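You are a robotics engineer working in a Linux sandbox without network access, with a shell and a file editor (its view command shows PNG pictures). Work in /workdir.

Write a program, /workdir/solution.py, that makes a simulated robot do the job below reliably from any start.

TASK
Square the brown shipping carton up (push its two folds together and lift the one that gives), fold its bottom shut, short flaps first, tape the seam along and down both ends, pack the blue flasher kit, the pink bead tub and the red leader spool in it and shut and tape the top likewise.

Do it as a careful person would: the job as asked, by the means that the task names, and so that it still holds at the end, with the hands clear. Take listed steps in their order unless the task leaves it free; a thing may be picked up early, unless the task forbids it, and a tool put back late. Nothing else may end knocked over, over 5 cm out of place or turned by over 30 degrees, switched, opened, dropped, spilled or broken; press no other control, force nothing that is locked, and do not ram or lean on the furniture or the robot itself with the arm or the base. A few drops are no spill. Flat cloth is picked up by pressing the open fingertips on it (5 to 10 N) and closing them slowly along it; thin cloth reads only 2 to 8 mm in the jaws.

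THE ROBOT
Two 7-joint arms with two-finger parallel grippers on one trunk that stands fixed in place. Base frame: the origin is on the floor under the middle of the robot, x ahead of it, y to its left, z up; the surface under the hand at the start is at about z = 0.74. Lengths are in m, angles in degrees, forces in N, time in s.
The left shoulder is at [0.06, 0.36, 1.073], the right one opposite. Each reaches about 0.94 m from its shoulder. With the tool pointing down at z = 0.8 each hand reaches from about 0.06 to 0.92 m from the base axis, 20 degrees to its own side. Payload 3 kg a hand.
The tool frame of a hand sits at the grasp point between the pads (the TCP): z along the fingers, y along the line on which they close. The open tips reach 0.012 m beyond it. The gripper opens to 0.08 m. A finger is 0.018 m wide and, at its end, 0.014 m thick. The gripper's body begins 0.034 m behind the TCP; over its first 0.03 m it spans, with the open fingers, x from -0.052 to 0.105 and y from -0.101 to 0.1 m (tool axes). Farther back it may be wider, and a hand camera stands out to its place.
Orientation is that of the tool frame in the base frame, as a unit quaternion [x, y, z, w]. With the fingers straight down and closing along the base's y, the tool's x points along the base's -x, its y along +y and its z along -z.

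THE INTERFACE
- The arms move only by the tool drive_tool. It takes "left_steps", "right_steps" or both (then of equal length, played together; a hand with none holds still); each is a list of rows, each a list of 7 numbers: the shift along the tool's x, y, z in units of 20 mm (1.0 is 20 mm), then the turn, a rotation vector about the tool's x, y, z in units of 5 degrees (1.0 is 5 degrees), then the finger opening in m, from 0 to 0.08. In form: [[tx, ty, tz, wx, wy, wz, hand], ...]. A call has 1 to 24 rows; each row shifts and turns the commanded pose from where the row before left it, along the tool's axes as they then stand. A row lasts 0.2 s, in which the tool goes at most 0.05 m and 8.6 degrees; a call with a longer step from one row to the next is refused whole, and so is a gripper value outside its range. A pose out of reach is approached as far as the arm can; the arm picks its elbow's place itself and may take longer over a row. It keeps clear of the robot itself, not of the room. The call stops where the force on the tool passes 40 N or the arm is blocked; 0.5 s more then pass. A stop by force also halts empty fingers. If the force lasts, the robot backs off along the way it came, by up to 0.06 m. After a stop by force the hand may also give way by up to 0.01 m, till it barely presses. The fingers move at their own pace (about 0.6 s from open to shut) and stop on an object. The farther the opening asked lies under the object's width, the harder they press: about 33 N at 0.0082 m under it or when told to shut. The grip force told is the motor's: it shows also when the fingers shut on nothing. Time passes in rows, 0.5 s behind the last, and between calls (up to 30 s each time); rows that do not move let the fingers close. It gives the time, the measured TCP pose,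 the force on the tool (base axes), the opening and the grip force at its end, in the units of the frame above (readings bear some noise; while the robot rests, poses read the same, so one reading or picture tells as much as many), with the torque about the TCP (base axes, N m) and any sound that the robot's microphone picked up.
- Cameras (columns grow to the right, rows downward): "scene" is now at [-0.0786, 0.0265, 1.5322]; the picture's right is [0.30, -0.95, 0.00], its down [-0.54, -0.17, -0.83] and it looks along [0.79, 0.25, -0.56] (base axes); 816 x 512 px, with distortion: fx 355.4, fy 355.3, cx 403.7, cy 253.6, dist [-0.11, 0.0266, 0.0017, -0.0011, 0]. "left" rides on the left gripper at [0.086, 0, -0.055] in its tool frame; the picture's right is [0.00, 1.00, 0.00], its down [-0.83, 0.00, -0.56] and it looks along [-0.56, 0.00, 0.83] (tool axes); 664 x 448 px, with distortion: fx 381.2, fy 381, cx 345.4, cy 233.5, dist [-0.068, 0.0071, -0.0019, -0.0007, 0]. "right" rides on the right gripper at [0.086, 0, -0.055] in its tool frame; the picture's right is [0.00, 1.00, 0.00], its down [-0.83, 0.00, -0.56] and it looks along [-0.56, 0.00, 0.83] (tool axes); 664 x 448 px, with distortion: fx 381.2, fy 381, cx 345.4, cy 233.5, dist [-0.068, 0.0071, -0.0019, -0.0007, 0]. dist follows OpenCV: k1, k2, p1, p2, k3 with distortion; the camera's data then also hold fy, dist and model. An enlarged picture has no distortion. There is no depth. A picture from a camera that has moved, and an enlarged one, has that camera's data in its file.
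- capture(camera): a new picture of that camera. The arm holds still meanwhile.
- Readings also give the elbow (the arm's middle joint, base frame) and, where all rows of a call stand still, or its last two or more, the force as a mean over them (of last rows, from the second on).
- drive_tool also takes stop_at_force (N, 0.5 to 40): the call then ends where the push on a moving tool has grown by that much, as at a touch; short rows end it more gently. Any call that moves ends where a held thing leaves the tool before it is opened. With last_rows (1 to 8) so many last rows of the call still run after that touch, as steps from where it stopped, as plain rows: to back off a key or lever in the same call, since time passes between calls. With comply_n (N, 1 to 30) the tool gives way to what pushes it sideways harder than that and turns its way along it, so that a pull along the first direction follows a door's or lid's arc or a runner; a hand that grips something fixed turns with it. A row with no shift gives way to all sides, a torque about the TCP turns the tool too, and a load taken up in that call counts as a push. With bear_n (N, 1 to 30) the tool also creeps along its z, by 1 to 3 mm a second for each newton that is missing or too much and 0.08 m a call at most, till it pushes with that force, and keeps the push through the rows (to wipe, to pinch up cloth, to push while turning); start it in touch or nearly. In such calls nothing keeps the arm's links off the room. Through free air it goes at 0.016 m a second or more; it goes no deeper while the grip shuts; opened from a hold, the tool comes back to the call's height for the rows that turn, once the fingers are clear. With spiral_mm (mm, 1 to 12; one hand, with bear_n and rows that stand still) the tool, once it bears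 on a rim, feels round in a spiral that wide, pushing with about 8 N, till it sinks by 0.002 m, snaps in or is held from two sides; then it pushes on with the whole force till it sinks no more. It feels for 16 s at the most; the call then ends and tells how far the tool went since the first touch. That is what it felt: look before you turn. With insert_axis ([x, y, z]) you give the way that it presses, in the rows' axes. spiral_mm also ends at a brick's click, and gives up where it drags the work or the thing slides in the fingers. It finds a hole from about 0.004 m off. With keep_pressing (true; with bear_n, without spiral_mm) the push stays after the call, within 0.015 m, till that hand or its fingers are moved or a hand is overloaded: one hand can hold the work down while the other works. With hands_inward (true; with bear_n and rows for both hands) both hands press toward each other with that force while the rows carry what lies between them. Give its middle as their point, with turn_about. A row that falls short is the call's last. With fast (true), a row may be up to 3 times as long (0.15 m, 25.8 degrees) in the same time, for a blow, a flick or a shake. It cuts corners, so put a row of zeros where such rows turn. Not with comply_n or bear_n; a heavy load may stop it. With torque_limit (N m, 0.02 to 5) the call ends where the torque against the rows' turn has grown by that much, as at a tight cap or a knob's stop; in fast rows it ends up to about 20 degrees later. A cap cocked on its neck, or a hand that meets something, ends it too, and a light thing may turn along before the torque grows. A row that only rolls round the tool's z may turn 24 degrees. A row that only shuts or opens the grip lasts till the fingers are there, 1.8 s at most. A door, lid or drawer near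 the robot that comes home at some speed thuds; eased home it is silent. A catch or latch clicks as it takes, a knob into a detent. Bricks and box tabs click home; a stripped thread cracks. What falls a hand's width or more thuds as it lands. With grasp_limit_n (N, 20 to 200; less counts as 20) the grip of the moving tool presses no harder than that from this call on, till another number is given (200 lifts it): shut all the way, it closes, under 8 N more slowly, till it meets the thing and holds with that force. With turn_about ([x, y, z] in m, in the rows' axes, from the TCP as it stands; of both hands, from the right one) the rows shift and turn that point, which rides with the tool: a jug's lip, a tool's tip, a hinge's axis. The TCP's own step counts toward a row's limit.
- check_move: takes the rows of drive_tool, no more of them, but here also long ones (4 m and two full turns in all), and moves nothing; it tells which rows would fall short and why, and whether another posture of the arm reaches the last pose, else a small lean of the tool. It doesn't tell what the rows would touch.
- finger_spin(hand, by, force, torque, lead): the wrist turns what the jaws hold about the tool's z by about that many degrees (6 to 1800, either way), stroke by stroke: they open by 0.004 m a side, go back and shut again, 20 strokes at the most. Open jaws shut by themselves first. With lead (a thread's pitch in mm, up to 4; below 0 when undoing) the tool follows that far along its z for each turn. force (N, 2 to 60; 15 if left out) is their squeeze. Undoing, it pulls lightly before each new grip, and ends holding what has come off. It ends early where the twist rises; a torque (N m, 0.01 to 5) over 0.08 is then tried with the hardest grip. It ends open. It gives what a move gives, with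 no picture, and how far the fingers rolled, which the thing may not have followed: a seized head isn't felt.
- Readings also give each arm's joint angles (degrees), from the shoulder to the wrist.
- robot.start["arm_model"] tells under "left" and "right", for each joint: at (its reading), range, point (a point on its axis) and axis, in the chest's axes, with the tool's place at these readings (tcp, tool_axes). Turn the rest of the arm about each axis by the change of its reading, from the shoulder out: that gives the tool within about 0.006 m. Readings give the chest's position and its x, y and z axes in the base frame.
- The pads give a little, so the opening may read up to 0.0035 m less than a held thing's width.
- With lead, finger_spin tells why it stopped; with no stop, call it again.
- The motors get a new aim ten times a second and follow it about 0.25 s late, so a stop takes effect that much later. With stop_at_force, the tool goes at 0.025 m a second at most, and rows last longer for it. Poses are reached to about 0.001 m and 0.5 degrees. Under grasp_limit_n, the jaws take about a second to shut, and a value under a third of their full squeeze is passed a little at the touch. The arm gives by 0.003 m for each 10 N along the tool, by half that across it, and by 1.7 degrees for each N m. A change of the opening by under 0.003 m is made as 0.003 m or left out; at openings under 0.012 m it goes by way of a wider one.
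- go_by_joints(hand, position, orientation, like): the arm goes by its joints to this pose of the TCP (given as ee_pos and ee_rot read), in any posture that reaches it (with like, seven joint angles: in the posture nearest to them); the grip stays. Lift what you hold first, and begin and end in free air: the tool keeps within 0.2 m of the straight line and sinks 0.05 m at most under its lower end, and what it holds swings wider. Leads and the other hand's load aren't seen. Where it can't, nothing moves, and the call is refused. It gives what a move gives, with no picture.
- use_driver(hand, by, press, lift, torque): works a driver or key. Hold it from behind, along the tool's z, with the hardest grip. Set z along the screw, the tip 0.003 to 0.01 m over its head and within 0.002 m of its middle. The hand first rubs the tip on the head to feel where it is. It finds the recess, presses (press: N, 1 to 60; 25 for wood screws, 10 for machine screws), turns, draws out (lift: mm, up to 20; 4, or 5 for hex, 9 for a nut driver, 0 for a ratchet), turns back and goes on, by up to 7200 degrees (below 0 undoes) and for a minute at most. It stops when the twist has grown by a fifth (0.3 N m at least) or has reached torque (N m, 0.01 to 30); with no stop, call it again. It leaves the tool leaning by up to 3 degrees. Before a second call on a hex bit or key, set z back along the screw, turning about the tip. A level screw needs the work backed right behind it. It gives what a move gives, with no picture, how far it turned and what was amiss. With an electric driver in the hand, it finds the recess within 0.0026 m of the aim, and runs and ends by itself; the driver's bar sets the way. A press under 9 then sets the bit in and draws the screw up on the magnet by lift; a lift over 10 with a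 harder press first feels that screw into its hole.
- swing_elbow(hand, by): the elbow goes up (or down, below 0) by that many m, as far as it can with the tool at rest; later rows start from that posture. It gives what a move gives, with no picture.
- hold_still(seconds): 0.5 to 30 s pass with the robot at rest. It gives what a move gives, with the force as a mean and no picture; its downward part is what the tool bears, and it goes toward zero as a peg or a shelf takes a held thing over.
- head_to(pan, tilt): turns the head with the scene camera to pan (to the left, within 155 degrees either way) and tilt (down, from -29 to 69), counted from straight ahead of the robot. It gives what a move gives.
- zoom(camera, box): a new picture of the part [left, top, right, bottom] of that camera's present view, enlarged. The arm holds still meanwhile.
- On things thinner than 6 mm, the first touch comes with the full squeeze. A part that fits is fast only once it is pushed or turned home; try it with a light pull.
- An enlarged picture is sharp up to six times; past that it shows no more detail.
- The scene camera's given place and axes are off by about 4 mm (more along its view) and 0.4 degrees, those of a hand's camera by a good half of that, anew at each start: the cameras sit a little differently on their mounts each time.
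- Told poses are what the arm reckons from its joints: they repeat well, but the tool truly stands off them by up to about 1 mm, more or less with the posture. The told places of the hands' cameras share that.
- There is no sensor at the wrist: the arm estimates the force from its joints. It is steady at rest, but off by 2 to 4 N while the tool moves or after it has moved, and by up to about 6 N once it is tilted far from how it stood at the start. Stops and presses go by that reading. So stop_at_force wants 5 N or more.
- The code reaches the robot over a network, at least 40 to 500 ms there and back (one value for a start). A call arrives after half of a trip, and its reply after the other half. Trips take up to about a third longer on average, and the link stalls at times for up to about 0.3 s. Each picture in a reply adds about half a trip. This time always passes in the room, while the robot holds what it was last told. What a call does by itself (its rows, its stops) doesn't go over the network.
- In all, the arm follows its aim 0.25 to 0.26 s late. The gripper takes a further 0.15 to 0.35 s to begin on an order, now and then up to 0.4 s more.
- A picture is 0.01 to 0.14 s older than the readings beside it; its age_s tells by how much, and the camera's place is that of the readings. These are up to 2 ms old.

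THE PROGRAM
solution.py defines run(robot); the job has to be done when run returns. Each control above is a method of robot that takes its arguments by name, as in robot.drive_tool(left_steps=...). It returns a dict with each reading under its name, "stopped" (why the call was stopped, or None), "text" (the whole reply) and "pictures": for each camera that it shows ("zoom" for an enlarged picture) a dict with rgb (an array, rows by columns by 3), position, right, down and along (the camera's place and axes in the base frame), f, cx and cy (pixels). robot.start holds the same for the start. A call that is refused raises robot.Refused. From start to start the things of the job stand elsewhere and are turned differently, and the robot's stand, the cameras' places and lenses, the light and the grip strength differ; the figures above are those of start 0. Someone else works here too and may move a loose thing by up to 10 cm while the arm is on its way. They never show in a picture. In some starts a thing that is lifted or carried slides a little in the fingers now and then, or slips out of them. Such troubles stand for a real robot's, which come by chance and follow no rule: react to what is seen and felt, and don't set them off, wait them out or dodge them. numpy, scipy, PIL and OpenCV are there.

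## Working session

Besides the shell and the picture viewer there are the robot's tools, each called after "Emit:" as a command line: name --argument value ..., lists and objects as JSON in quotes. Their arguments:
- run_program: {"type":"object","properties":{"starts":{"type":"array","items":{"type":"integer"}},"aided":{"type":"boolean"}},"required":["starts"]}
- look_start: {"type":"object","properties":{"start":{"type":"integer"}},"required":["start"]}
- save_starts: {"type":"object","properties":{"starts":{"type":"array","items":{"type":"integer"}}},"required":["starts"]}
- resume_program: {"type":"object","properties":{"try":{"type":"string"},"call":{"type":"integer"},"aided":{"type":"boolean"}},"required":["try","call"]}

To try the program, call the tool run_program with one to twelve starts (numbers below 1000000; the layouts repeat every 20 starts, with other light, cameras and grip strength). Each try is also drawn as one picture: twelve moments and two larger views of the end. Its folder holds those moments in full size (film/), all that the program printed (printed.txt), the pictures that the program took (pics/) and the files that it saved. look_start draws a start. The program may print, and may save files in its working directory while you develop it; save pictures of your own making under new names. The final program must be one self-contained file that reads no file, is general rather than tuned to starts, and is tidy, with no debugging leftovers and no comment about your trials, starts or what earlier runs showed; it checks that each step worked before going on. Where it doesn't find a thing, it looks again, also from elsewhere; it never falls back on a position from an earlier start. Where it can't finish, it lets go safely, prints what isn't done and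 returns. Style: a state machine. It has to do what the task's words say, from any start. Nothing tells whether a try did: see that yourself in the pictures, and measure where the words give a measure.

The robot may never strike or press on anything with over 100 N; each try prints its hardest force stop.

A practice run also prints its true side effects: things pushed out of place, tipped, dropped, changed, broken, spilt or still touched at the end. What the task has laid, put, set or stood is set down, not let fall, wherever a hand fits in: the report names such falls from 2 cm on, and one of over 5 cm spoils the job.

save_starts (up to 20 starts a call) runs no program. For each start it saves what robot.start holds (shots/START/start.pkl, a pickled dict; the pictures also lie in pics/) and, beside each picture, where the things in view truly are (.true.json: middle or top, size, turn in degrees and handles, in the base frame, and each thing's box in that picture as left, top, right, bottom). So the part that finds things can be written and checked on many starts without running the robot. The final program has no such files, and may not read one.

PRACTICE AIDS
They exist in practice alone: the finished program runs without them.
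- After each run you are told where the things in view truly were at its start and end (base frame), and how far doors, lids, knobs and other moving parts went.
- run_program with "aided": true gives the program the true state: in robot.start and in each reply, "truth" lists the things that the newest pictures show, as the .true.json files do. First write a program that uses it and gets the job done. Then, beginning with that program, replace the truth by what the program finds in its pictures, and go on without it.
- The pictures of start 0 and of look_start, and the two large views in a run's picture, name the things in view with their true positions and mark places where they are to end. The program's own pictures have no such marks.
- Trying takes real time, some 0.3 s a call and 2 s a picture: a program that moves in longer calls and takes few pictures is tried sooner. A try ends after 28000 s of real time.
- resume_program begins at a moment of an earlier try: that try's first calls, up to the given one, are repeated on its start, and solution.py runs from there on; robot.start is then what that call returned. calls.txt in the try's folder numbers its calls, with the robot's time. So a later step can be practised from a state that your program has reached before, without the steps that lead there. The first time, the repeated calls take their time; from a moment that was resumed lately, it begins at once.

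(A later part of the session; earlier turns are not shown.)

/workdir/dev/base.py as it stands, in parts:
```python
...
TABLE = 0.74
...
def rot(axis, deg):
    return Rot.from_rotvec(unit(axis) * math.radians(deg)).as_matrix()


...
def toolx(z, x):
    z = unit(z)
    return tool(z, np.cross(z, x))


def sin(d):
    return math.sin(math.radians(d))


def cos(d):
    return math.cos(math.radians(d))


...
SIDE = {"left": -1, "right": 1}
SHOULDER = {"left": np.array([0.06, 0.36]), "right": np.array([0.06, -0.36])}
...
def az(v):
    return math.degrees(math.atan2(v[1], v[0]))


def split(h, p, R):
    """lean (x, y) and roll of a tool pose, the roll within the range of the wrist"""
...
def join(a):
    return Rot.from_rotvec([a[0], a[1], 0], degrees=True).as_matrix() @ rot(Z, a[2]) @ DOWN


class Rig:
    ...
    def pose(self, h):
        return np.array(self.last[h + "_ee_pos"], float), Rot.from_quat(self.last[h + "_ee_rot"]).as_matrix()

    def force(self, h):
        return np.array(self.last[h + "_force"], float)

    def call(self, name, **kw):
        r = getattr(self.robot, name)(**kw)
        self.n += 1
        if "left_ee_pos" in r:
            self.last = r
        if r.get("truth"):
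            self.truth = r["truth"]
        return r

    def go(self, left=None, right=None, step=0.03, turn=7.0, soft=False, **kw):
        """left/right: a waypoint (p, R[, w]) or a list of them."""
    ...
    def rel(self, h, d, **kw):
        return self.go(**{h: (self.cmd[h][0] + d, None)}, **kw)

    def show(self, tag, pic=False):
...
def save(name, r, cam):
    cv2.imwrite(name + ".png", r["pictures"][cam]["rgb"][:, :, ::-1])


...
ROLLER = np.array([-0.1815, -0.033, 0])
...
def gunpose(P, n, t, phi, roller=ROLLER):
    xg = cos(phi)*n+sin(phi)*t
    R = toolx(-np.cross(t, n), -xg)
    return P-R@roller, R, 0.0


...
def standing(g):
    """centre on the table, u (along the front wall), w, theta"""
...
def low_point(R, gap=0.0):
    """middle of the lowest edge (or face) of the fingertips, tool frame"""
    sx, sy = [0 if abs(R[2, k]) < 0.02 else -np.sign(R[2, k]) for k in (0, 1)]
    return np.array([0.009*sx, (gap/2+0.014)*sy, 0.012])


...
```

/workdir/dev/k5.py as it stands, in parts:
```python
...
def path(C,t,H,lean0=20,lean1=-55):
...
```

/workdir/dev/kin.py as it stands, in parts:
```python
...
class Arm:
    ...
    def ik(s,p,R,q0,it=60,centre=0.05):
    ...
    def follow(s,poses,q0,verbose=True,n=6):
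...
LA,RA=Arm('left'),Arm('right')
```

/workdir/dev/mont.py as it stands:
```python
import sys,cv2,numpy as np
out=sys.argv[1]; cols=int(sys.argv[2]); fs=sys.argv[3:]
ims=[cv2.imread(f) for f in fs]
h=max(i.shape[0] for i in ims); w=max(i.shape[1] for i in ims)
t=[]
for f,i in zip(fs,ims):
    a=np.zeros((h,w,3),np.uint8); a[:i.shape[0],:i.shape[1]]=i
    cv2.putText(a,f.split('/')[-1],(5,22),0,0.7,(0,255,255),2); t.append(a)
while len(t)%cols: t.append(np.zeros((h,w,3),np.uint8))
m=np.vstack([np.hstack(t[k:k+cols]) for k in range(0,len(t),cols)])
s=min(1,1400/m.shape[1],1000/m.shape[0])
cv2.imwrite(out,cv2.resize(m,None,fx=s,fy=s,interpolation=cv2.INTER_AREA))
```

View /workdir/pics/m.jpg

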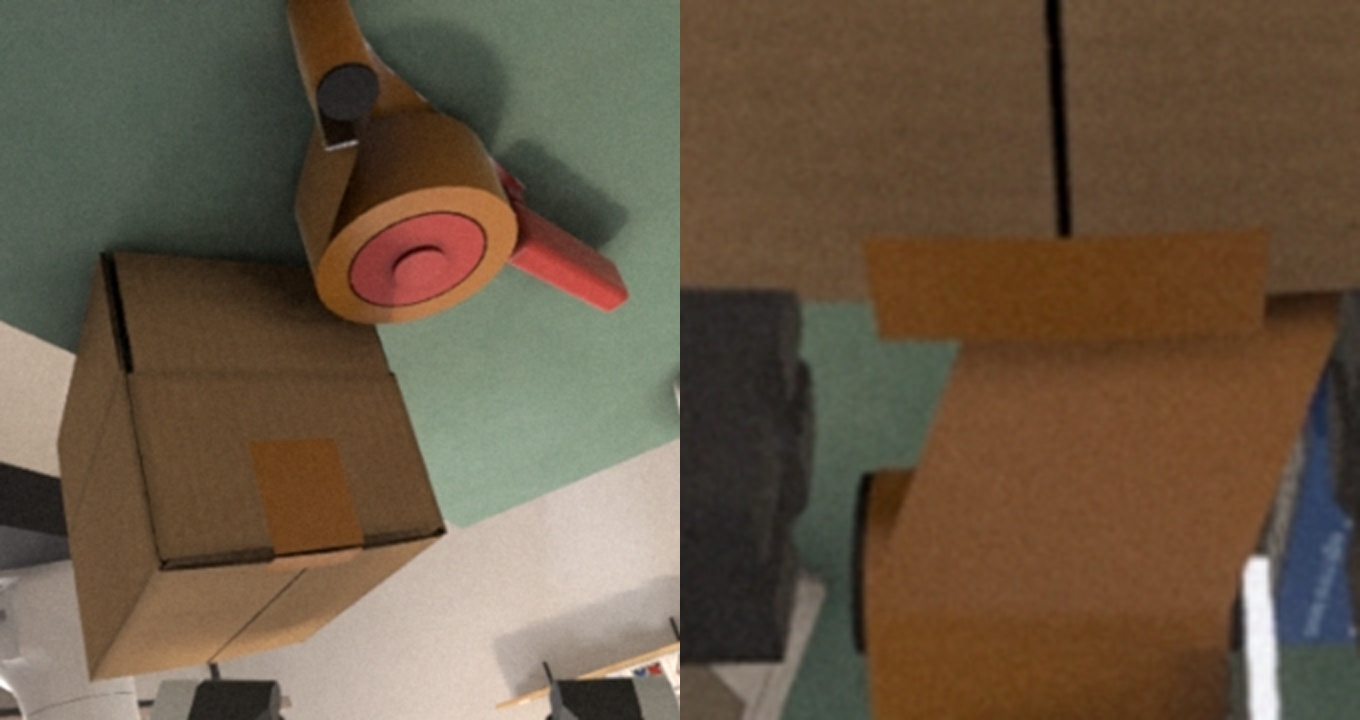

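```bash
cd /workdir; python3 - <<'EOF'
s=open('dev/base.py').read()
s=s.replace('''        self.n += 1
''','''        self.n += 1
        for l in r["text"].split("\\n"):
            if any(k in l.lower() for k in ("sound", "hear", "microphone")):
                print("  >>", self.n, l)
''')
open('dev/base.py','w').write(s)
EOF
cat > dev/e3.py <<'EOF'
def job(g):
    g.show('free',True)
    C,u,w,th=standing(g)
    t=-u; H=0.1793; L=0.227
    E0=C-0.1135*t+H*Z
    G=lambda a,z,ph=8,side=0: gunpose(E0+a*t+z*Z+side*w,-Z,t,ph)
    F0=g.force('right'); T0=np.array(g.last['right_torque'])
    def st(tag,pic=False):
        p,R=g.pose('right'); B=np.array([t,w,Z])
        print(g.n,tag,'roller',B@(p+R@ROLLER-E0),'F',(B@(g.force('right')-F0)).round(1),'M %.2f'%(w@(g.last['right_torque']-T0)),g.last['right_gripper_width'],'FL',(B@g.force('left')).round(1))
        if pic: g.show('',True)
    g.rel('left',-0.009*Z)
    g.go(right=G(-0.008,-0.045),step=0.003); st('press')
    g.go(right=G(-0.008,-0.004),step=0.005); st('up')
    g.go(right=[G(-0.011,0.003),G(-0.009,0.011),G(-0.002,0.0145),G(0.008,0.014)],step=0.004); st('corner')
    g.go(right=[G(0.008,0.009),G(0.03,0.009,0)],step=0.004); st('top',True)
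    R=toolx(-Z*cos(28)+w*sin(28),-w)
    S=lambda z:(C-0.06*w+(H+z)*Z-R@low_point(R),R,0.0)
    p,R0=g.cmd['left']
    g.go(left=[(p+0.04*Z,R0),(p+0.06*Z-0.09*w,R0),S(0.04),S(0.008)]); g.go(left=S(-0.007),step=0.003); st('side',True)
    g.go(right=G(0.12,0.009,-10),step=0.008); st('mid')
    g.call('capture',camera='left')
    g.go(right=G(L-0.01,0.009,-50),step=0.006); st('end',True)
    print(g.last['right_joint angles'])
    g.go(right=[G(L+0.009*sin(k),0.009*cos(k),-52) for k in (0,22,45,67,90)],step=0.003); st('corner2')
    g.go(right=G(L+0.0085,-0.05,-52),step=0.005); st('down',True)
    save('a0',g.call('zoom',camera='scene',box=[330,180,560,330]),'zoom')
    for ph in (-44,-36,-28,-20):
        g.go(right=G(L+0.0085,-0.05,ph),turn=2); st(f'ph{ph}')
    save('a1',g.call('zoom',camera='scene',box=[330,180,560,330]),'zoom')
    g.go(right=G(L+0.05,-0.04,-20),step=0.008); st('off',True)
    save('a2',g.call('zoom',camera='scene',box=[330,180,560,330]),'zoom')
EOF
cat dev/base.py dev/e3.py > solution.py
```

```text
(no output)
```

Emit:
resume_program --try "044_start0" --call 169 --aided true

```text
start 0: the program crashed; ended at 310 s after 1 calls; force stops 0; side effects: order box back bottom is still touched; order box front bottom is still touched; tape gun is still touched; picture: runs/045_start0/film.png
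truly, at the start (base frame, m): brown shipping carton middle [0.587, -0.047, 0.742], turned -85.0 degrees; blue flasher kit middle [0.748, 0.19, 0.755], turned 27.0 degrees; brown shipping carton inside top [0.543, -0.051, 0.818], turned -85.0 degrees; pink bead tub middle [0.622, 0.13, 0.757], turned -90.0 degrees; red leader spool middle [0.499, 0.186, 0.756], turned -101.0 degrees; brown shipping carton back wall middle [0.6, -0.196, 0.751], turned to 178.0 degrees (shut 90.0, open 0.0); brown shipping carton back bottom flap middle [0.512, -0.204, 0.751], turned to 0.0 degrees (shut 90.0, open 0.0); brown shipping carton back top flap middle [0.689, -0.189, 0.751], turned to 0.0 degrees (shut 90.0, open 0.0); brown shipping carton front bottom flap middle [0.499, -0.055, 0.742], turned to 0.0 degrees (shut 90.0, open 0.0); brown shipping carton left wall middle [0.584, -0.012, 0.748], turned to 2.0 degrees (shut 90.0, open 0.0); brown shipping carton left bottom flap middle [0.5, -0.019, 0.748], turned to 0.0 degrees (shut 90.0, open 0.0); brown shipping carton front top flap middle [0.676, -0.039, 0.742], turned to 0.0 degrees (shut 90.0, open 0.0); brown shipping carton left top flap middle [0.669, -0.005, 0.748], turned to 0.0 degrees (shut 90.0, open 0.0); red tape gun middle [0.625, -0.404, 0.769], turned 8.0 degrees; carton leaflet middle [0.955, -0.16, 0.873], turned -99.0 degrees
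truly, at the end (base frame, m): brown shipping carton middle [0.46, 0.0, 0.866], turned -150.0 degrees; blue flasher kit middle [0.748, 0.19, 0.755], turned 27.0 degrees; brown shipping carton inside top [0.498, -0.066, 0.911], turned -150.0 degrees; pink bead tub middle [0.622, 0.13, 0.757], turned -90.0 degrees; red leader spool middle [0.499, 0.186, 0.756], turned -101.0 degrees; brown shipping carton right bottom flap middle [0.434, -0.103, 0.913], turned to 90.0 degrees (shut 90.0, open 0.0); brown shipping carton front bottom flap middle [0.479, -0.033, 0.917], turned to 90.3 degrees (shut 90.0, open 0.0); brown shipping carton back bottom flap middle [0.518, -0.1, 0.917], turned to 90.3 degrees (shut 90.0, open 0.0); red tape gun middle [0.673, 0.035, 1.007], turned -152.0 degrees; brown shipping carton right wall middle [0.402, -0.123, 0.866], turned to 89.9 degrees (shut 90.0, open 0.0); brown shipping carton left bottom flap middle [0.562, -0.029, 0.913], turned to 90.0 degrees (shut 90.0, open 0.0); brown shipping carton left wall middle [0.595, -0.01, 0.866], turned to 89.9 degrees (shut 90.0, open 0.0); brown shipping carton right top flap middle [0.401, -0.122, 0.782], turned to -0.0 degrees (shut 90.0, open 0.0); brown shipping carton front top flap middle [0.46, 0.0, 0.778], turned to 0.5 degrees (shut 90.0, open 0.0); brown shipping carton left top flap middle [0.595, -0.01, 0.782], turned to 0.0 degrees (shut 90.0, open 0.0); carton leaflet middle [0.955, -0.16, 0.873], turned -99.0 degrees
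truly, parts that move: brown shipping carton back wall turns from 90 (shut) to 0 (open) degrees: 178 at the start, 178 to 178 on the way, 178 at the end; brown shipping carton back bottom flap turns from 90 (shut) to 0 (open) degrees: 0 at the start, 0 to 90.3 on the way, 90.3 at the end; brown shipping carton back top flap turns from 90 (shut) to 0 (open) degrees: 0 at the start, 0 to 1.3 on the way, 1.3 at the end; brown shipping carton front bottom flap turns from 90 (shut) to 0 (open) degrees: 0 at the start, 0 to 90.3 on the way, 90.3 at the end; brown shipping carton left wall turns from 90 (shut) to 0 (open) degrees: 2 at the start, 2 to 89.9 on the way, 89.9 at the end; brown shipping carton left bottom flap turns from 90 (shut) to 0 (open) degrees: 0 at the start, 0 to 90 on the way, 90 at the end; brown shipping carton front top flap turns from 90 (shut) to 0 (open) degrees: 0 at the start, 0 to 0.6 on the way, 0.5 at the end; brown shipping carton left top flap turns from 90 (shut) to 0 (open) degrees: 0 at the start, 0 to 0 on the way, 0 at the end
[1] free: FL [ 1.   1.1 14.3] FR [ 1.4 -1.8 -3. ] | C[0.46, 0.0, 0.866] y-150 t90 bbf=90 btf=1 fbf=90 ftf=0 lbf=90 ltf=0 lw=90 rbf=90 rtf=-0 rw=90
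Traceback (most recent call last):
  File "solution.py", line 276, in run
    job(g)
    ~~~^^^
  File "solution.py", line 283, in job
    C,u,w,th=standing(g)
             ~~~~~~~~^^^
  File "solution.py", line 240, in standing
    C = (np.array(c['centre'])+np.array(b['centre']))/2
                                        ~^^^^^^^^^^
TypeError: 'NoneType' object is not subscriptable
```

```bash
cd /workdir; sed -i 's/    C,u,w,th=standing(g)$/    C=np.array([0.4985,-0.0665,0.74]); u=rot(Z,30)@X; w=np.cross(u,Z)/' dev/e3.py; cat dev/base.py dev/e3.py > solution.py
```

```text
(no output)
```

Emit:
resume_program --try "044_start0" --call 169 --aided true

```text
start 0: the program ran to its end; ended at 365 s after 27 calls; force stops 0; side effects: order box front bottom is still touched; tape gun is still touched; picture: runs/046_start0/film.png
truly, at the start (base frame, m): brown shipping carton middle [0.587, -0.047, 0.742], turned -85.0 degrees; blue flasher kit middle [0.748, 0.19, 0.755], turned 27.0 degrees; brown shipping carton inside top [0.543, -0.051, 0.818], turned -85.0 degrees; pink bead tub middle [0.622, 0.13, 0.757], turned -90.0 degrees; red leader spool middle [0.499, 0.186, 0.756], turned -101.0 degrees; brown shipping carton back wall middle [0.6, -0.196, 0.751], turned to 178.0 degrees (shut 90.0, open 0.0); brown shipping carton back bottom flap middle [0.512, -0.204, 0.751], turned to 0.0 degrees (shut 90.0, open 0.0); brown shipping carton back top flap middle [0.689, -0.189, 0.751], turned to 0.0 degrees (shut 90.0, open 0.0); brown shipping carton front bottom flap middle [0.499, -0.055, 0.742], turned to 0.0 degrees (shut 90.0, open 0.0); brown shipping carton left wall middle [0.584, -0.012, 0.748], turned to 2.0 degrees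 (shut 90.0, open 0.0); brown shipping carton left bottom flap middle [0.5, -0.019, 0.748], turned to 0.0 degrees (shut 90.0, open 0.0); brown shipping carton front top flap middle [0.676, -0.039, 0.742], turned to 0.0 degrees (shut 90.0, open 0.0); brown shipping carton left top flap middle [0.669, -0.005, 0.748], turned to 0.0 degrees (shut 90.0, open 0.0); red tape gun middle [0.625, -0.404, 0.769], turned 8.0 degrees; carton leaflet middle [0.955, -0.16, 0.873], turned -99.0 degrees
truly, at the end (base frame, m): brown shipping carton middle [0.46, 0.0, 0.866], turned -150.0 degrees; blue flasher kit middle [0.748, 0.19, 0.755], turned 27.0 degrees; red leader spool middle [0.499, 0.186, 0.756], turned -101.0 degrees; brown shipping carton front bottom flap middle [0.479, -0.033, 0.917], turned to 90.3 degrees (shut 90.0, open 0.0); red tape gun middle [0.357, -0.15, 1.03], turned 28.0 degrees; brown shipping carton right bottom flap middle [0.435, -0.104, 0.913], turned to 90.0 degrees (shut 90.0, open 0.0); brown shipping carton back bottom flap middle [0.518, -0.1, 0.917], turned to 90.3 degrees (shut 90.0, open 0.0); brown shipping carton right wall middle [0.402, -0.123, 0.866], turned to 89.9 degrees (shut 90.0, open 0.0); brown shipping carton back wall middle [0.537, -0.133, 0.866], turned to 90.1 degrees (shut 90.0, open 0.0); brown shipping carton front top flap middle [0.46, 0.0, 0.778], turned to 0.2 degrees (shut 90.0, open 0.0); brown shipping carton right top flap middle [0.402, -0.123, 0.782], turned to -0.0 degrees (shut 90.0, open 0.0)
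truly, parts that move: brown shipping carton back wall turns from 90 (shut) to 0 (open) degrees: 178 at the start, 90.1 to 178 on the way, 90.1 at the end; brown shipping carton back bottom flap turns from 90 (shut) to 0 (open) degrees: 0 at the start, 0 to 90.3 on the way, 90.3 at the end; brown shipping carton back top flap turns from 90 (shut) to 0 (open) degrees: 0 at the start, 0 to 2.5 on the way, 1.4 at the end; brown shipping carton front bottom flap turns from 90 (shut) to 0 (open) degrees: 0 at the start, 0 to 90.3 on the way, 90.3 at the end; brown shipping carton left wall turns from 90 (shut) to 0 (open) degrees: 2 at the start, 2 to 89.9 on the way, 89.9 at the end; brown shipping carton left bottom flap turns from 90 (shut) to 0 (open) degrees: 0 at the start, 0 to 90 on the way, 90 at the end; brown shipping carton front top flap turns from 90 (shut) to 0 (open) degrees: 0 at the start, -0.8 to 1.1 on the way, 0.2 at the end; brown shipping carton left top flap turns from 90 (shut) to 0 (open) degrees: 0 at the start, 0 to 0 on the way, 0 at the end
[1] free: FL [ 1.   1.1 14.3] FR [ 1.4 -1.8 -3. ] | C[0.46, 0.0, 0.866] y-150 t90 bbf=90 btf=1 fbf=90 ftf=0 lbf=90 ltf=0 lw=90 rbf=90 rtf=-0 rw=90
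3 press roller [-0.0123  0.0005 -0.0448] F [-3.4 -1.1 -0.8] M 0.72 0.0221 FL [-0.9 -0.8 31.4]
4 up roller [-0.0116 -0.0002 -0.0036] F [-3.1  1.2  0.6] M 0.52 0.0221 FL [-0.9 -1.  31.5]
5 corner roller [0.008  0.0001 0.0142] F [-0.1  0.1  1.7] M 0.07 0.0221 FL [-0.9 -0.8 31.4]
  >> 6 heard: rip, rip
6 top roller [ 0.031  -0.0003  0.0115] F [-1.4 -0.7  7.5] M -0.18 0.0221 FL [-1.3 -0.6 31.1]
[7] : FL [ 0.8  1.2 31.1] FR [ 2.3 -0.5  4.5] | C[0.46, -0.001, 0.866] y-150 t90 bbf=90 btf=2 fbf=90 ftf=-1 lbf=90 ltf=0 lw=90 rbf=90 rtf=-0 rw=90
9 side roller [0.0307 0.0014 0.0112] F [-0.4  0.5  7.8] M -0.23 0.0221 FL [ 1.7 -3.  29.3]
[10] : FL [-3.   1.7 29.3] FR [ 2.  -2.   4.8] | C[0.46, 0.0, 0.866] y-150 t90 bbf=90 btf=1 fbf=90 ftf=0 lbf=90 ltf=0 lw=90 rbf=90 rtf=-0 rw=90
  >> 11 heard: rip, rip, rip
11 mid roller [0.1178 0.0007 0.0112] F [-0.5  1.1  8.6] M 0.08 0.0221 FL [ 1.5 -3.  29.1]
  >> 13 heard: rip, rip
  >> 14 heard: rip, rip
14 end roller [0.2155 0.0015 0.01  ] F [-0.2  0.6  4.5] M 0.25 0.0221 FL [ 1.6 -2.8 29.3]
[15] : FL [-2.8  1.6 29.3] FR [ 1.9 -2.2  1.5] | C[0.46, 0.0, 0.866] y-150 t90 bbf=90 btf=2 bw=90 fbf=90 ftf=0 rbf=90 rtf=-0 rw=90
[-6.1, -12.4, 2.3, 154.8, 62.2, 110.1, -17.6]
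16 corner2 roller [ 0.2386  0.0005 -0.0018] F [1.3 1.  2. ] M -0.33 0.0221 FL [ 1.8 -3.1 29.3]
  >> 17 heard: rip
17 down roller [ 0.2391  0.0012 -0.0526] F [3.  0.9 0.2] M -0.45 0.0221 FL [ 1.7 -3.  29.5]
[18] : FL [-3.   1.7 29.5] FR [-0.7 -4.1 -2.8] | C[0.46, 0.0, 0.866] y-150 t90 bbf=90 btf=2 bw=90 fbf=90 ftf=0 rbf=90 rtf=-0 rw=90
20 ph-44 roller [ 0.2387  0.0014 -0.0518] F [ 1.2 -0.3 -0.3] M -0.42 0.0221 FL [ 1.4 -2.5 28.8]
  >> 21 heard: snap
21 ph-36 roller [ 0.2413  0.0011 -0.0524] F [ 5.7 -0.1  2.4] M -0.71 0.0221 FL [ 1.5 -2.7 29.1]
22 ph-28 roller [ 0.244   0.0011 -0.05  ] F [9.5 0.4 9.4] M -0.92 0.0222 FL [ 1.2 -2.4 28.8]
23 ph-20 roller [ 0.2436 -0.0003 -0.0471] F [ 8.6  0.6 12.4] M -0.93 0.0234 FL [ 0.7 -3.2 28.9]
25 off roller [ 0.2772  0.0007 -0.0395] F [-0.2  0.4  1.3] M -0.11 0.0221 FL [ 2.  -3.  29.6]
[26] : FL [-3.2  1.6 29.6] FR [ 1.8 -2.  -1.7] | C[0.46, 0.0, 0.866] y-150 t90 bbf=90 btf=1 bw=90 fbf=90 ftf=0 rbf=90 rtf=-0 rw=90
```

```bash
cd /workdir; python3 dev/mont.py pics/m.jpg 2 runs/046_start0/a0.png runs/046_start0/a1.png runs/046_start0/a2.png $(ls runs/046_start0/pics/*_left.png | tail -1); tail -3 runs/046_start0/calls.txt
```

```text
194 363.9 s drive_tool
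195 364.3 s capture
196 364.8 s zoom
```

View /workdir/pics/m.jpg

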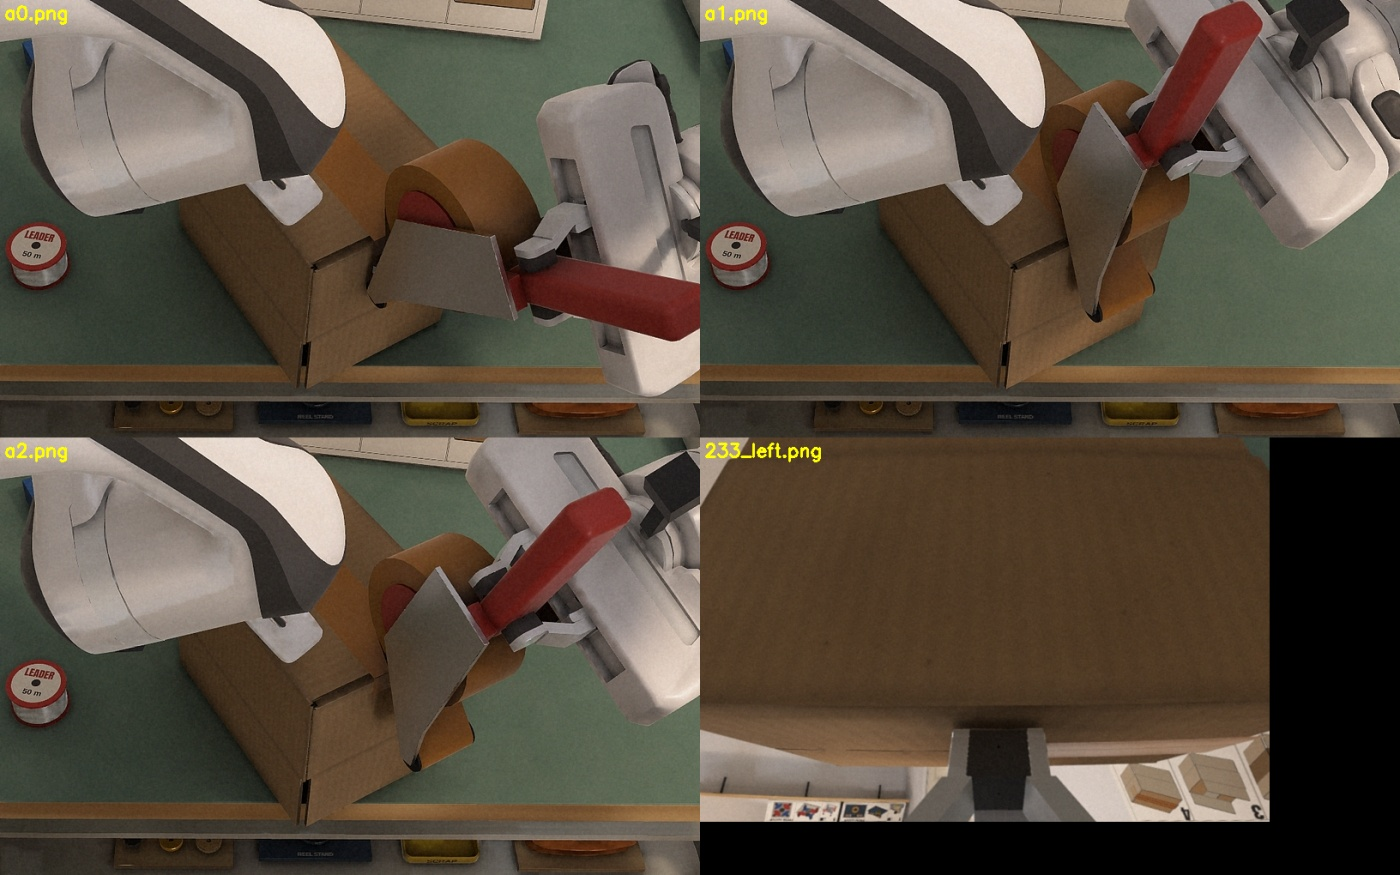

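```bash
cd /workdir; cat > dev/lay.py <<'EOF'
import json,glob,sys
sys.path.insert(0,'/workdir/dev')
from base import *
def things(s):
    d={}
    for f in sorted(glob.glob(f'/workdir/shots/{s}/pics/*.true.json')):
        for t in json.load(open(f))['things']: d[t['name']]=t
    return d
if __name__=='__main__':
  for s in range(20):
    d=things(s); f=lambda n:('(%.2f,%.2f)%4.0f'%(*d[n]['centre'][:2],d[n]['yaw']) if n in d else '      ?         ')
    print(s,'C',f('brown shipping carton'),d['brown shipping carton']['size'] if 'brown shipping carton' in d else '','kit',f('blue flasher kit'),'tub',f('pink bead tub')[:11],'spool',f('red leader spool')[:11],'gun',f('red tape gun'),'leaf',f('carton leaflet'))
EOF
python3 dev/lay.py; ls pics/ov*
```

```text
0 C (0.59,-0.05) -85 [0.22, 0.101, 0.004] kit (0.75,0.19)  27 tub (0.62,0.13) spool (0.50,0.19) gun (0.62,-0.40)   8 leaf (0.95,-0.16) -99
1 C       ?           kit (0.64,0.16) -96 tub (0.51,0.19) spool (0.40,0.17) gun (0.54,-0.39)  10 leaf (0.86,-0.10)-100
2 C (0.55,0.00)-111 [0.22, 0.101, 0.004] kit (0.70,0.17) 100 tub (0.57,0.24) spool (0.48,0.23) gun (0.57,-0.35)   7 leaf (0.89,0.04) -83
3 C (0.59,0.00) -96 [0.22, 0.101, 0.004] kit (0.75,0.25)  48 tub (0.62,0.22) spool (0.54,0.19) gun (0.59,-0.38)   5 leaf       ?         
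4 C (0.56,-0.05) -78 [0.22, 0.101, 0.004] kit (0.69,0.24) 104 tub (0.57,0.16) spool (0.47,0.12) gun (0.58,-0.41)  23 leaf (0.88,-0.06) -87
5 C (0.52,0.00) -93 [0.22, 0.101, 0.004] kit (0.69,0.20) 153 tub (0.58,0.21) spool (0.45,0.19) gun (0.57,-0.36)   4 leaf (0.87,-0.16) -85
6 C (0.56,-0.05) -83 [0.22, 0.101, 0.004] kit (0.66,0.24) -80 tub (0.59,0.12) spool (0.47,0.18) gun (0.57,-0.40)  11 leaf (0.89,-0.02)-102
7 C (0.57,0.05) -97 [0.22, 0.101, 0.004] kit (0.74,0.25) 178 tub (0.63,0.28) spool (0.51,0.23) gun (0.62,-0.32)  11 leaf (0.97,-0.01) -79
8 C (0.42,0.05) -95 [0.22, 0.101, 0.004] kit (0.57,0.29) -91 tub (0.46,0.24) spool (0.38,0.24) gun (0.49,-0.34)   6 leaf (0.81,0.10)-100
9 C (0.44,-0.00) -94 [0.22, 0.101, 0.004] kit (0.59,0.21)-160 tub (0.46,0.21) spool (0.36,0.24) gun (0.48,-0.34)  13 leaf (0.81,-0.11)-105
10 C (0.50,0.08) -86 [0.22, 0.101, 0.004] kit (0.70,0.22)  94 tub (0.56,0.29) spool (0.47,0.28) gun (0.53,-0.32)   7 leaf (0.87,-0.09) -74
11 C (0.47,0.03) -97 [0.22, 0.101, 0.004] kit (0.59,0.24) -15 tub (0.48,0.23) spool (0.35,0.22) gun (0.47,-0.34)   3 leaf (0.79,-0.14) -79
12 C (0.49,-0.05) -77 [0.22, 0.101, 0.004] kit (0.63,0.14)-178 tub (0.50,0.19) spool (0.40,0.16) gun (0.55,-0.40)   7 leaf (0.83,-0.12) -91
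13 C (0.42,-0.01) -90 [0.22, 0.101, 0.004] kit (0.56,0.20)  97 tub (0.47,0.21) spool (0.38,0.20) gun (0.46,-0.39)  10 leaf (0.80,-0.08) -90
14 C (0.46,-0.05) -97 [0.22, 0.101, 0.004] kit (0.65,0.14) -49 tub (0.50,0.14) spool (0.40,0.19) gun (0.52,-0.42)  16 leaf (0.82,-0.16) -90
15 C       ?           kit (0.65,0.17)-111 tub (0.55,0.20) spool (0.39,0.13) gun (0.49,-0.43)   6 leaf       ?         
16 C (0.45,0.06) -76 [0.22, 0.101, 0.004] kit (0.64,0.32) -54 tub (0.51,0.26) spool (0.41,0.23) gun (0.51,-0.30)  20 leaf (0.87,0.01) -74
17 C (0.40,0.06) -85 [0.22, 0.101, 0.004] kit (0.60,0.26)  66 tub (0.50,0.28) spool (0.38,0.29) gun (0.49,-0.30)  18 leaf (0.83,-0.02) -74
18 C (0.57,-0.06) -93 [0.22, 0.101, 0.004] kit (0.71,0.13)-114 tub (0.61,0.14) spool (0.49,0.18) gun (0.58,-0.41)   2 leaf       ?         
19 C (0.42,0.05) -81 [0.22, 0.101, 0.004] kit (0.59,0.34)-140 tub (0.47,0.27) spool (0.38,0.26) gun       ?          leaf (0.77,0.04) -86
pics/ov0.jpg
pics/ov12.jpg
pics/ov18.jpg
pics/ov6.jpg
```

View /workdir/pics/ov0.jpg

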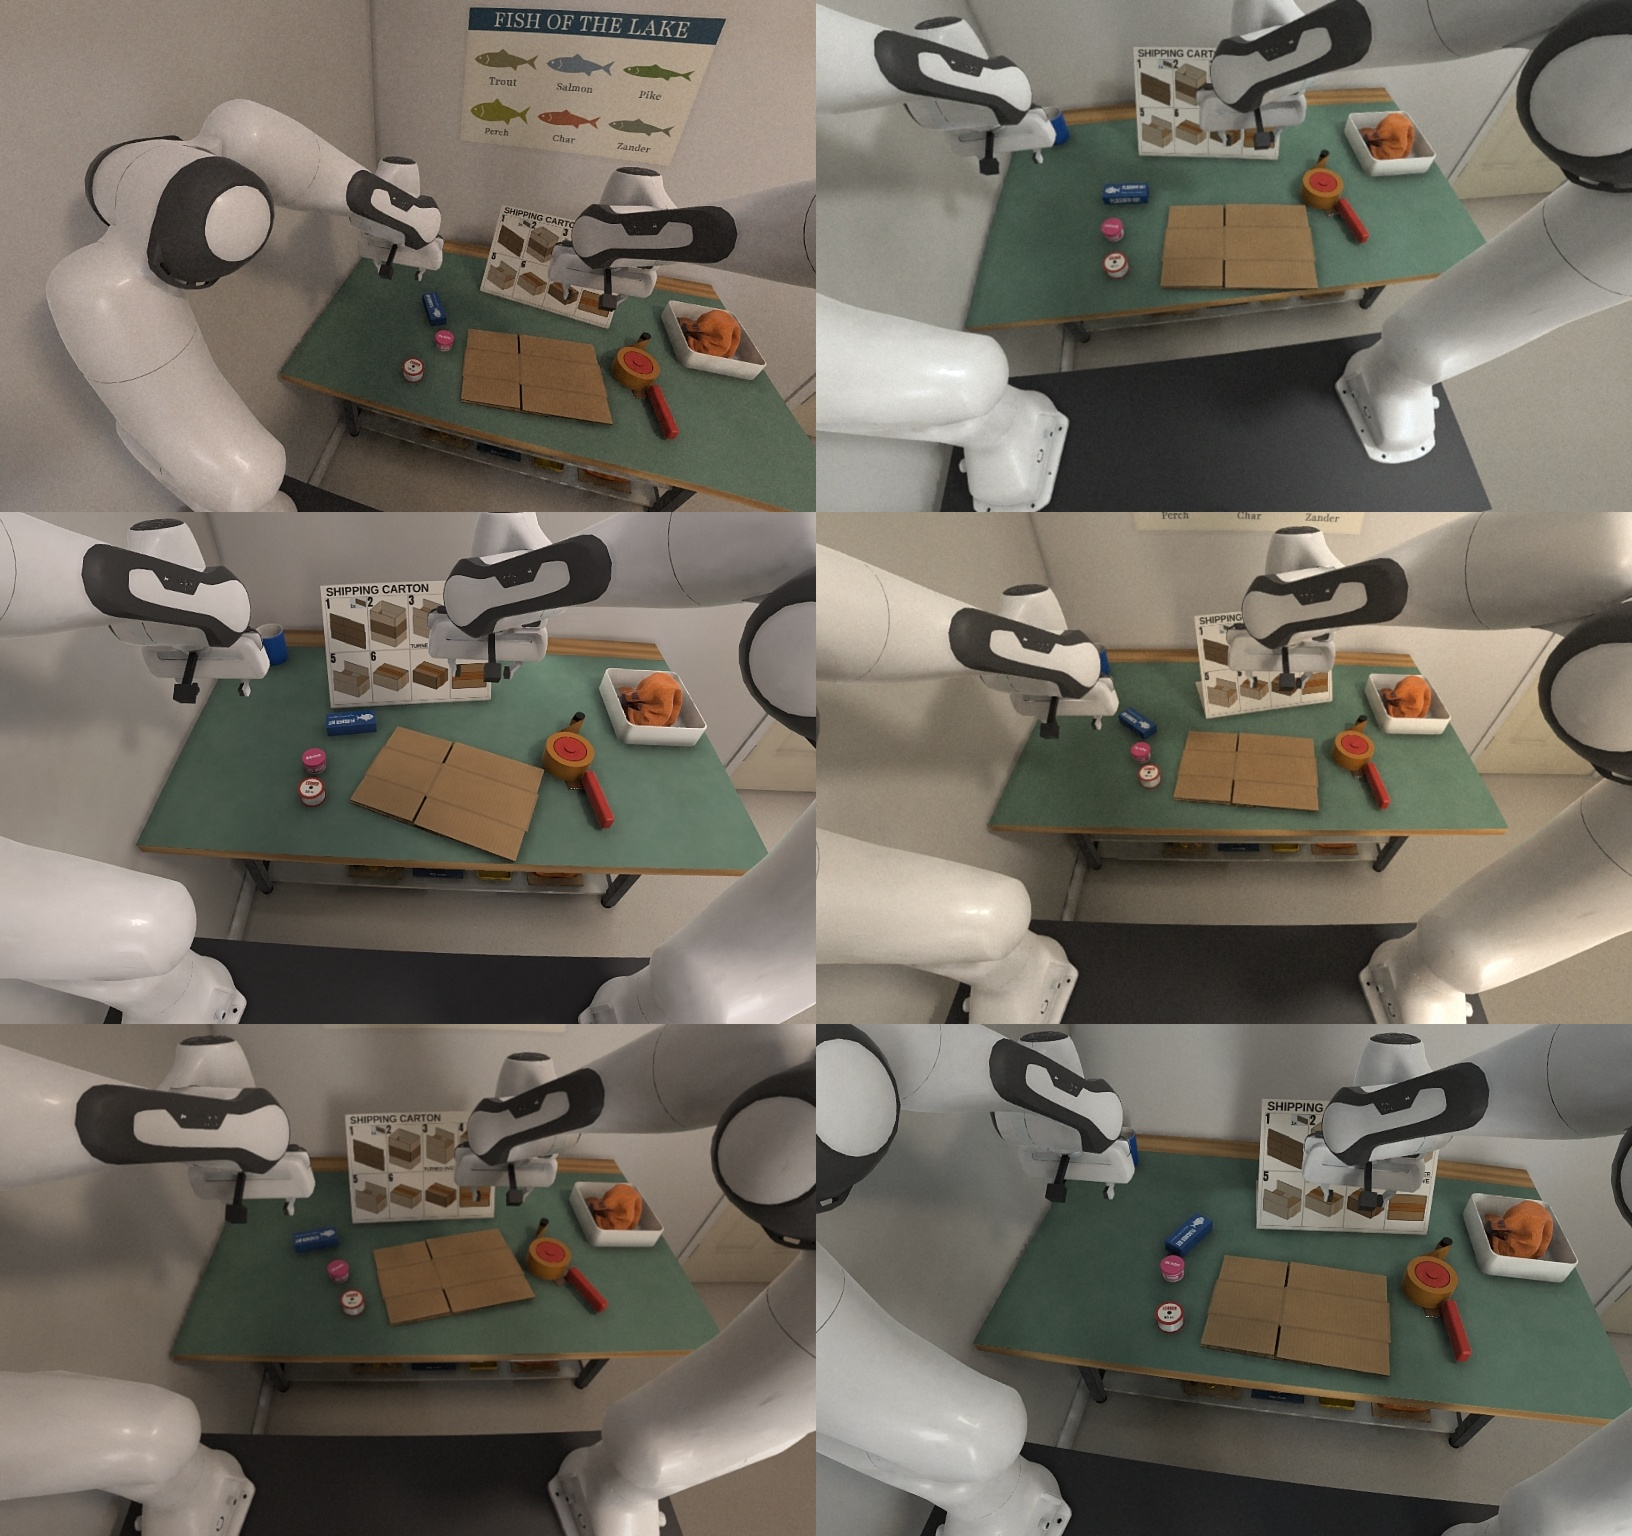

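```bash
cd /workdir; cat > dev/cam.py <<'EOF'
import pickle,sys,json
sys.path.insert(0,'/workdir/dev')
from base import *
class View:
    def __init__(s,pic):
        s.rgb=pic['rgb']; s.p=np.array(pic['position'],float); s.R=np.array([pic['right'],pic['down'],pic['along']],float)
        s.K=np.array([[pic['f'],0,pic['cx']],[0,pic.get('fy') or pic['f'],pic['cy']],[0,0,1.0]]); s.d=np.array(pic.get('dist') or [0]*5,float)
    def project(s,P):
        Q=(np.asarray(P,float)-s.p)@s.R.T
        x,y=Q[...,0]/Q[...,2],Q[...,1]/Q[...,2]; r=x*x+y*y; k1,k2,p1,p2,k3=s.d
        k=1+r*(k1+r*(k2+r*k3))
        return np.stack([s.K[0,0]*(x*k+2*p1*x*y+p2*(r+2*x*x))+s.K[0,2],s.K[1,1]*(y*k+p1*(r+2*y*y)+2*p2*x*y)+s.K[1,2]],-1)
    def plan(s,z,x0,x1,y0,y1,px):
        x,y=np.meshgrid(np.arange(x1,x0,-px),np.arange(y1,y0,-px),indexing='ij')
        m=s.project(np.stack([x,y,np.full_like(x,z)],-1)).astype(np.float32)
        return cv2.remap(s.rgb,m[...,0],m[...,1],cv2.INTER_LINEAR)
def load(png):
    j=json.load(open(png[:-4]+'.json')); j['rgb']=cv2.imread(png)[:,:,::-1].copy(); return View(j)
EOF
cat > dev/edge.py <<'EOF'
from cam import *
from lay import things
for s in range(20):
    S=pickle.load(open(f'/workdir/shots/{s}/start.pkl','rb')); v=View(S['pictures']['scene'])
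    im=v.plan(TABLE,0.1,0.7,-0.4,0.3,0.002).astype(float)
    g=(im[...,1]>im[...,0]*1.06)&(im[...,1]>im[...,2]*1.02)&(im.sum(-1)>60)
    g=cv2.morphologyEx(g.astype(np.uint8),cv2.MORPH_OPEN,np.ones((5,5),np.uint8))
    n,l,st,_=cv2.connectedComponentsWithStats(g); g=l==1+np.argmax(st[1:,4])
    c=np.where(g.any(0))[0]; x=0.7-0.002*(g.shape[0]-1-np.argmax(g[::-1],0))[c]; y=0.3-0.002*c
    k=np.ones(len(x),bool)
    for _ in range(6):
        p=np.polyfit(y[k],x[k],1); r=x-np.polyval(p,y); k=r<max(0.003,np.percentile(r,60))
    a=-math.degrees(math.atan(p[0])); Q=rot(Z,-a)
    d=things(s); f=lambda n:('(%.2f,%.2f)%4.0f'%(*(Q@(np.array(d[n]['centre'])-[p[1],0,0]))[:2],d[n]['yaw']-a) if n in d else '      ?         ')
    print(s,'edge %.3f %.0f'%(p[1],a),'C',f('brown shipping carton'),'tub',f('pink bead tub')[:11],'gun',f('red tape gun'),'leaf',f('carton leaflet'))
print(S['pictures']['scene'].keys())
EOF
cd dev; python3 edge.py
```

```text
Traceback (most recent call last):
  File "/workdir/dev/edge.py", line 4, in <module>
    S=pickle.load(open(f'/workdir/shots/{s}/start.pkl','rb')); v=View(S['pictures']['scene'])
                                                                 ~~~~^^^^^^^^^^^^^^^^^^^^^^^^
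  File "/workdir/dev/cam.py", line 7, in __init__
    s.K=np.array([[pic['f'],0,pic['cx']],[0,pic.get('fy') or pic['f'],pic['cy']],[0,0,1.0]]); s.d=np.array(pic.get('dist') or [0]*5,float)
                                                                                                           ^^^^^^^^^^^^^^^^^^^^^^^^
ValueError: The truth value of an array with more than one element is ambiguous. Use a.any() or a.all()
```

```bash
cd /workdir/dev; sed -i "s/pic.get('dist') or \[0\]\*5/pic.get('dist',[0]*5)/; s/pic.get('fy') or pic\['f'\]/pic.get('fy',pic['f'])/" cam.py; python3 edge.py; cat ../runs/046_start0/pics/$(ls ../runs/046_start0/pics | grep zoom.json | head -1) | head -c 600
```

```text
0 edge 0.390 -0 C (0.20,-0.05) -85 tub (0.23,0.13) gun (0.24,-0.40)   8 leaf (0.57,-0.16) -99
1 edge 0.294 0 C       ?          tub (0.22,0.19) gun (0.25,-0.39)  10 leaf (0.57,-0.10)-100
2 edge 0.346 0 C (0.21,0.00)-111 tub (0.22,0.24) gun (0.22,-0.35)   7 leaf (0.54,0.04) -83
3 edge 0.396 -0 C (0.19,0.00) -96 tub (0.23,0.22) gun (0.20,-0.38)   5 leaf       ?         
4 edge 0.342 0 C (0.22,-0.05) -78 tub (0.23,0.16) gun (0.23,-0.41)  23 leaf (0.54,-0.06) -87
5 edge 0.343 0 C (0.18,0.00) -93 tub (0.24,0.21) gun (0.23,-0.36)   4 leaf (0.52,-0.16) -85
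6 edge 0.340 0 C (0.23,-0.05) -83 tub (0.25,0.12) gun (0.23,-0.40)  11 leaf (0.55,-0.03)-102
7 edge 0.392 0 C (0.18,0.05) -97 tub (0.24,0.28) gun (0.23,-0.32)  11 leaf (0.58,-0.01) -79
8 edge 0.248 0 C (0.17,0.05) -95 tub (0.21,0.24) gun (0.24,-0.34)   6 leaf (0.56,0.09)-100
9 edge 0.248 -0 C (0.19,-0.00) -94 tub (0.21,0.21) gun (0.23,-0.34)  13 leaf (0.57,-0.10)-105
10 edge 0.348 0 C (0.15,0.08) -86 tub (0.21,0.29) gun (0.18,-0.32)   7 leaf (0.53,-0.09) -74
11 edge 0.245 0 C (0.22,0.03) -97 tub (0.24,0.23) gun (0.22,-0.34)   3 leaf (0.54,-0.14) -79
12 edge 0.290 -0 C (0.20,-0.05) -77 tub (0.21,0.20) gun (0.26,-0.40)   7 leaf (0.54,-0.12) -91
13 edge 0.247 0 C (0.17,-0.01) -90 tub (0.23,0.21) gun (0.21,-0.39)  10 leaf (0.55,-0.08) -90
14 edge 0.299 -0 C (0.16,-0.05) -97 tub (0.20,0.14) gun (0.22,-0.42)  16 leaf (0.52,-0.16) -90
15 edge 0.296 -0 C       ?          tub (0.26,0.20) gun (0.19,-0.43)   6 leaf       ?         
16 edge 0.300 0 C (0.15,0.05) -76 tub (0.21,0.25) gun (0.21,-0.30)  20 leaf (0.57,0.01) -74
17 edge 0.249 -0 C (0.15,0.06) -85 tub (0.25,0.28) gun (0.24,-0.30)  18 leaf (0.58,-0.01) -74
18 edge 0.392 0 C (0.18,-0.06) -93 tub (0.22,0.14) gun (0.19,-0.41)   2 leaf       ?         
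19 edge 0.242 -0 C (0.18,0.05) -81 tub (0.22,0.27) gun       ?          leaf (0.53,0.05) -86
dict_keys(['position', 'right', 'down', 'along', 'f', 'cx', 'cy', 'fy', 'dist', 'model', 'age_s', 'rgb'])
{"position": [-0.087, 0.0001, 1.5091], "right": [0.0016, -1.0, -0.0001], "down": [-0.7664, -0.0012, -0.6423], "along": [0.6423, 0.0011, -0.7664], "f": 1175.2, "cx": 265.0, "cy": 250.8, "age_s": 0.087}
```

```bash
cd /workdir/dev; cat > k5.py <<'EOF'
from kin import *
from multiprocessing import Pool
ARM={'left':LA,'right':RA}
def seed(h,p,R):
    a=az((p-0.2*R[:,2])[:2]-SHOULDER[h])
    return [SIDE[h]*a,10,0,110,0,60,SIDE[h]*(a-split(h,p,R)[2])]
def margin(h,ps,ds=(0,),n=3,verbose=False):
    A=ARM[h]; best=-1
    for d in ds:
        q0=np.array(seed(h,ps[0][0],ps[0][1]),float); q0[0]-=d; q0[2]+=d
        q,e,an,_=A.ik(ps[0][0],ps[0][1],np.clip(q0,A.rng[:,0],A.rng[:,1]),it=50)
        o=A.follow(ps,q,verbose,n=n)
        m=min(min(x[3],x[0][3]-30) for x in o) if max(x[1] for x in o)<0.002 and max(x[2] for x in o)<1 else -1
        best=max(best,m)
    return best
def gp(P,t,ph,gam):
    p,R,_=gunpose(P,-Z,t,ph)
    return p,R@rot(Y,-gam)
def path(C,t,H,gam,lean0=4,lean1=-48):
    E0=C-0.1135*t+H*Z; E1=C+0.1135*t+H*Z
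    return [gp(E0-0.03*t+0.03*Z,t,lean0,gam),gp(E0-0.02*t-0.045*Z,t,lean0,gam),gp(E0+0.012*Z,t,lean0,gam),gp(C+(H+0.012)*Z,t,-10,gam),gp(E1+0.012*Z,t,lean1,gam),gp(E1+0.012*t-0.05*Z,t,lean1,gam),gp(E1+0.04*t-0.04*Z,t,-35,gam)]
def f(a):
    gam,cx,cy,z=a
    return min(margin('right',path(np.array([cx,cy,TABLE]),rot(Z,z)@X,H,gam),n=2) for H in (0.179,0.107))
if __name__=='__main__':
  print(gp(np.zeros(3),-X,0,25)[1][:,2])
  with Pool(2) as P:
    zs=(195,210,225,240,255,270)
    for gam in (0,25):
      for cx in (0.40,0.45,0.52):
        print('gam',gam,'cx',cx,' | '.join('cy %.2f '%cy+' '.join('%3d'%m for m in P.map(f,[(gam,cx,cy,z) for z in zs])) for cy in (-0.12,-0.06,0.0)))
EOF
time python3 k5.py
```

```text
[ 0.      0.9063 -0.4226]
gam 0 cx 0.4 cy -0.12  -1   2  18  34  43  36 | cy -0.06  -1   0  15  32  36  29 | cy 0.00  -1   0  14  31  20  -1
gam 0 cx 0.45 cy -0.12  -1  10  27  38  29  24 | cy -0.06  -1   8  24  28  12  -1 | cy 0.00  -1   8  23   9  -1  -1
gam 0 cx 0.52 cy -0.12   6  22  19  -1  -1  -1 | cy -0.06   6  20   2  -1  -1  -1 | cy 0.00   8  20  -1  -1  -1  -1
gam 25 cx 0.4 cy -0.12  -1  -1   5  22  39  44 | cy -0.06  -1  -1   1  19  35  30 | cy 0.00  -1  -1  -1  17  16  -1
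gam 25 cx 0.45 cy -0.12  -1  -1  13  31  29  26 | cy -0.06  -1  -1   9  24   9  -1 | cy 0.00  -1  -1   8  -1  -1  -1
gam 25 cx 0.52 cy -0.12  -1   6  12  -1  -1  -1 | cy -0.06  -1   5  -1  -1  -1  -1 | cy 0.00   1   6  -1  -1  -1  -1
real	0m8.428s
user	0m14.519s
sys	0m0.165s
```

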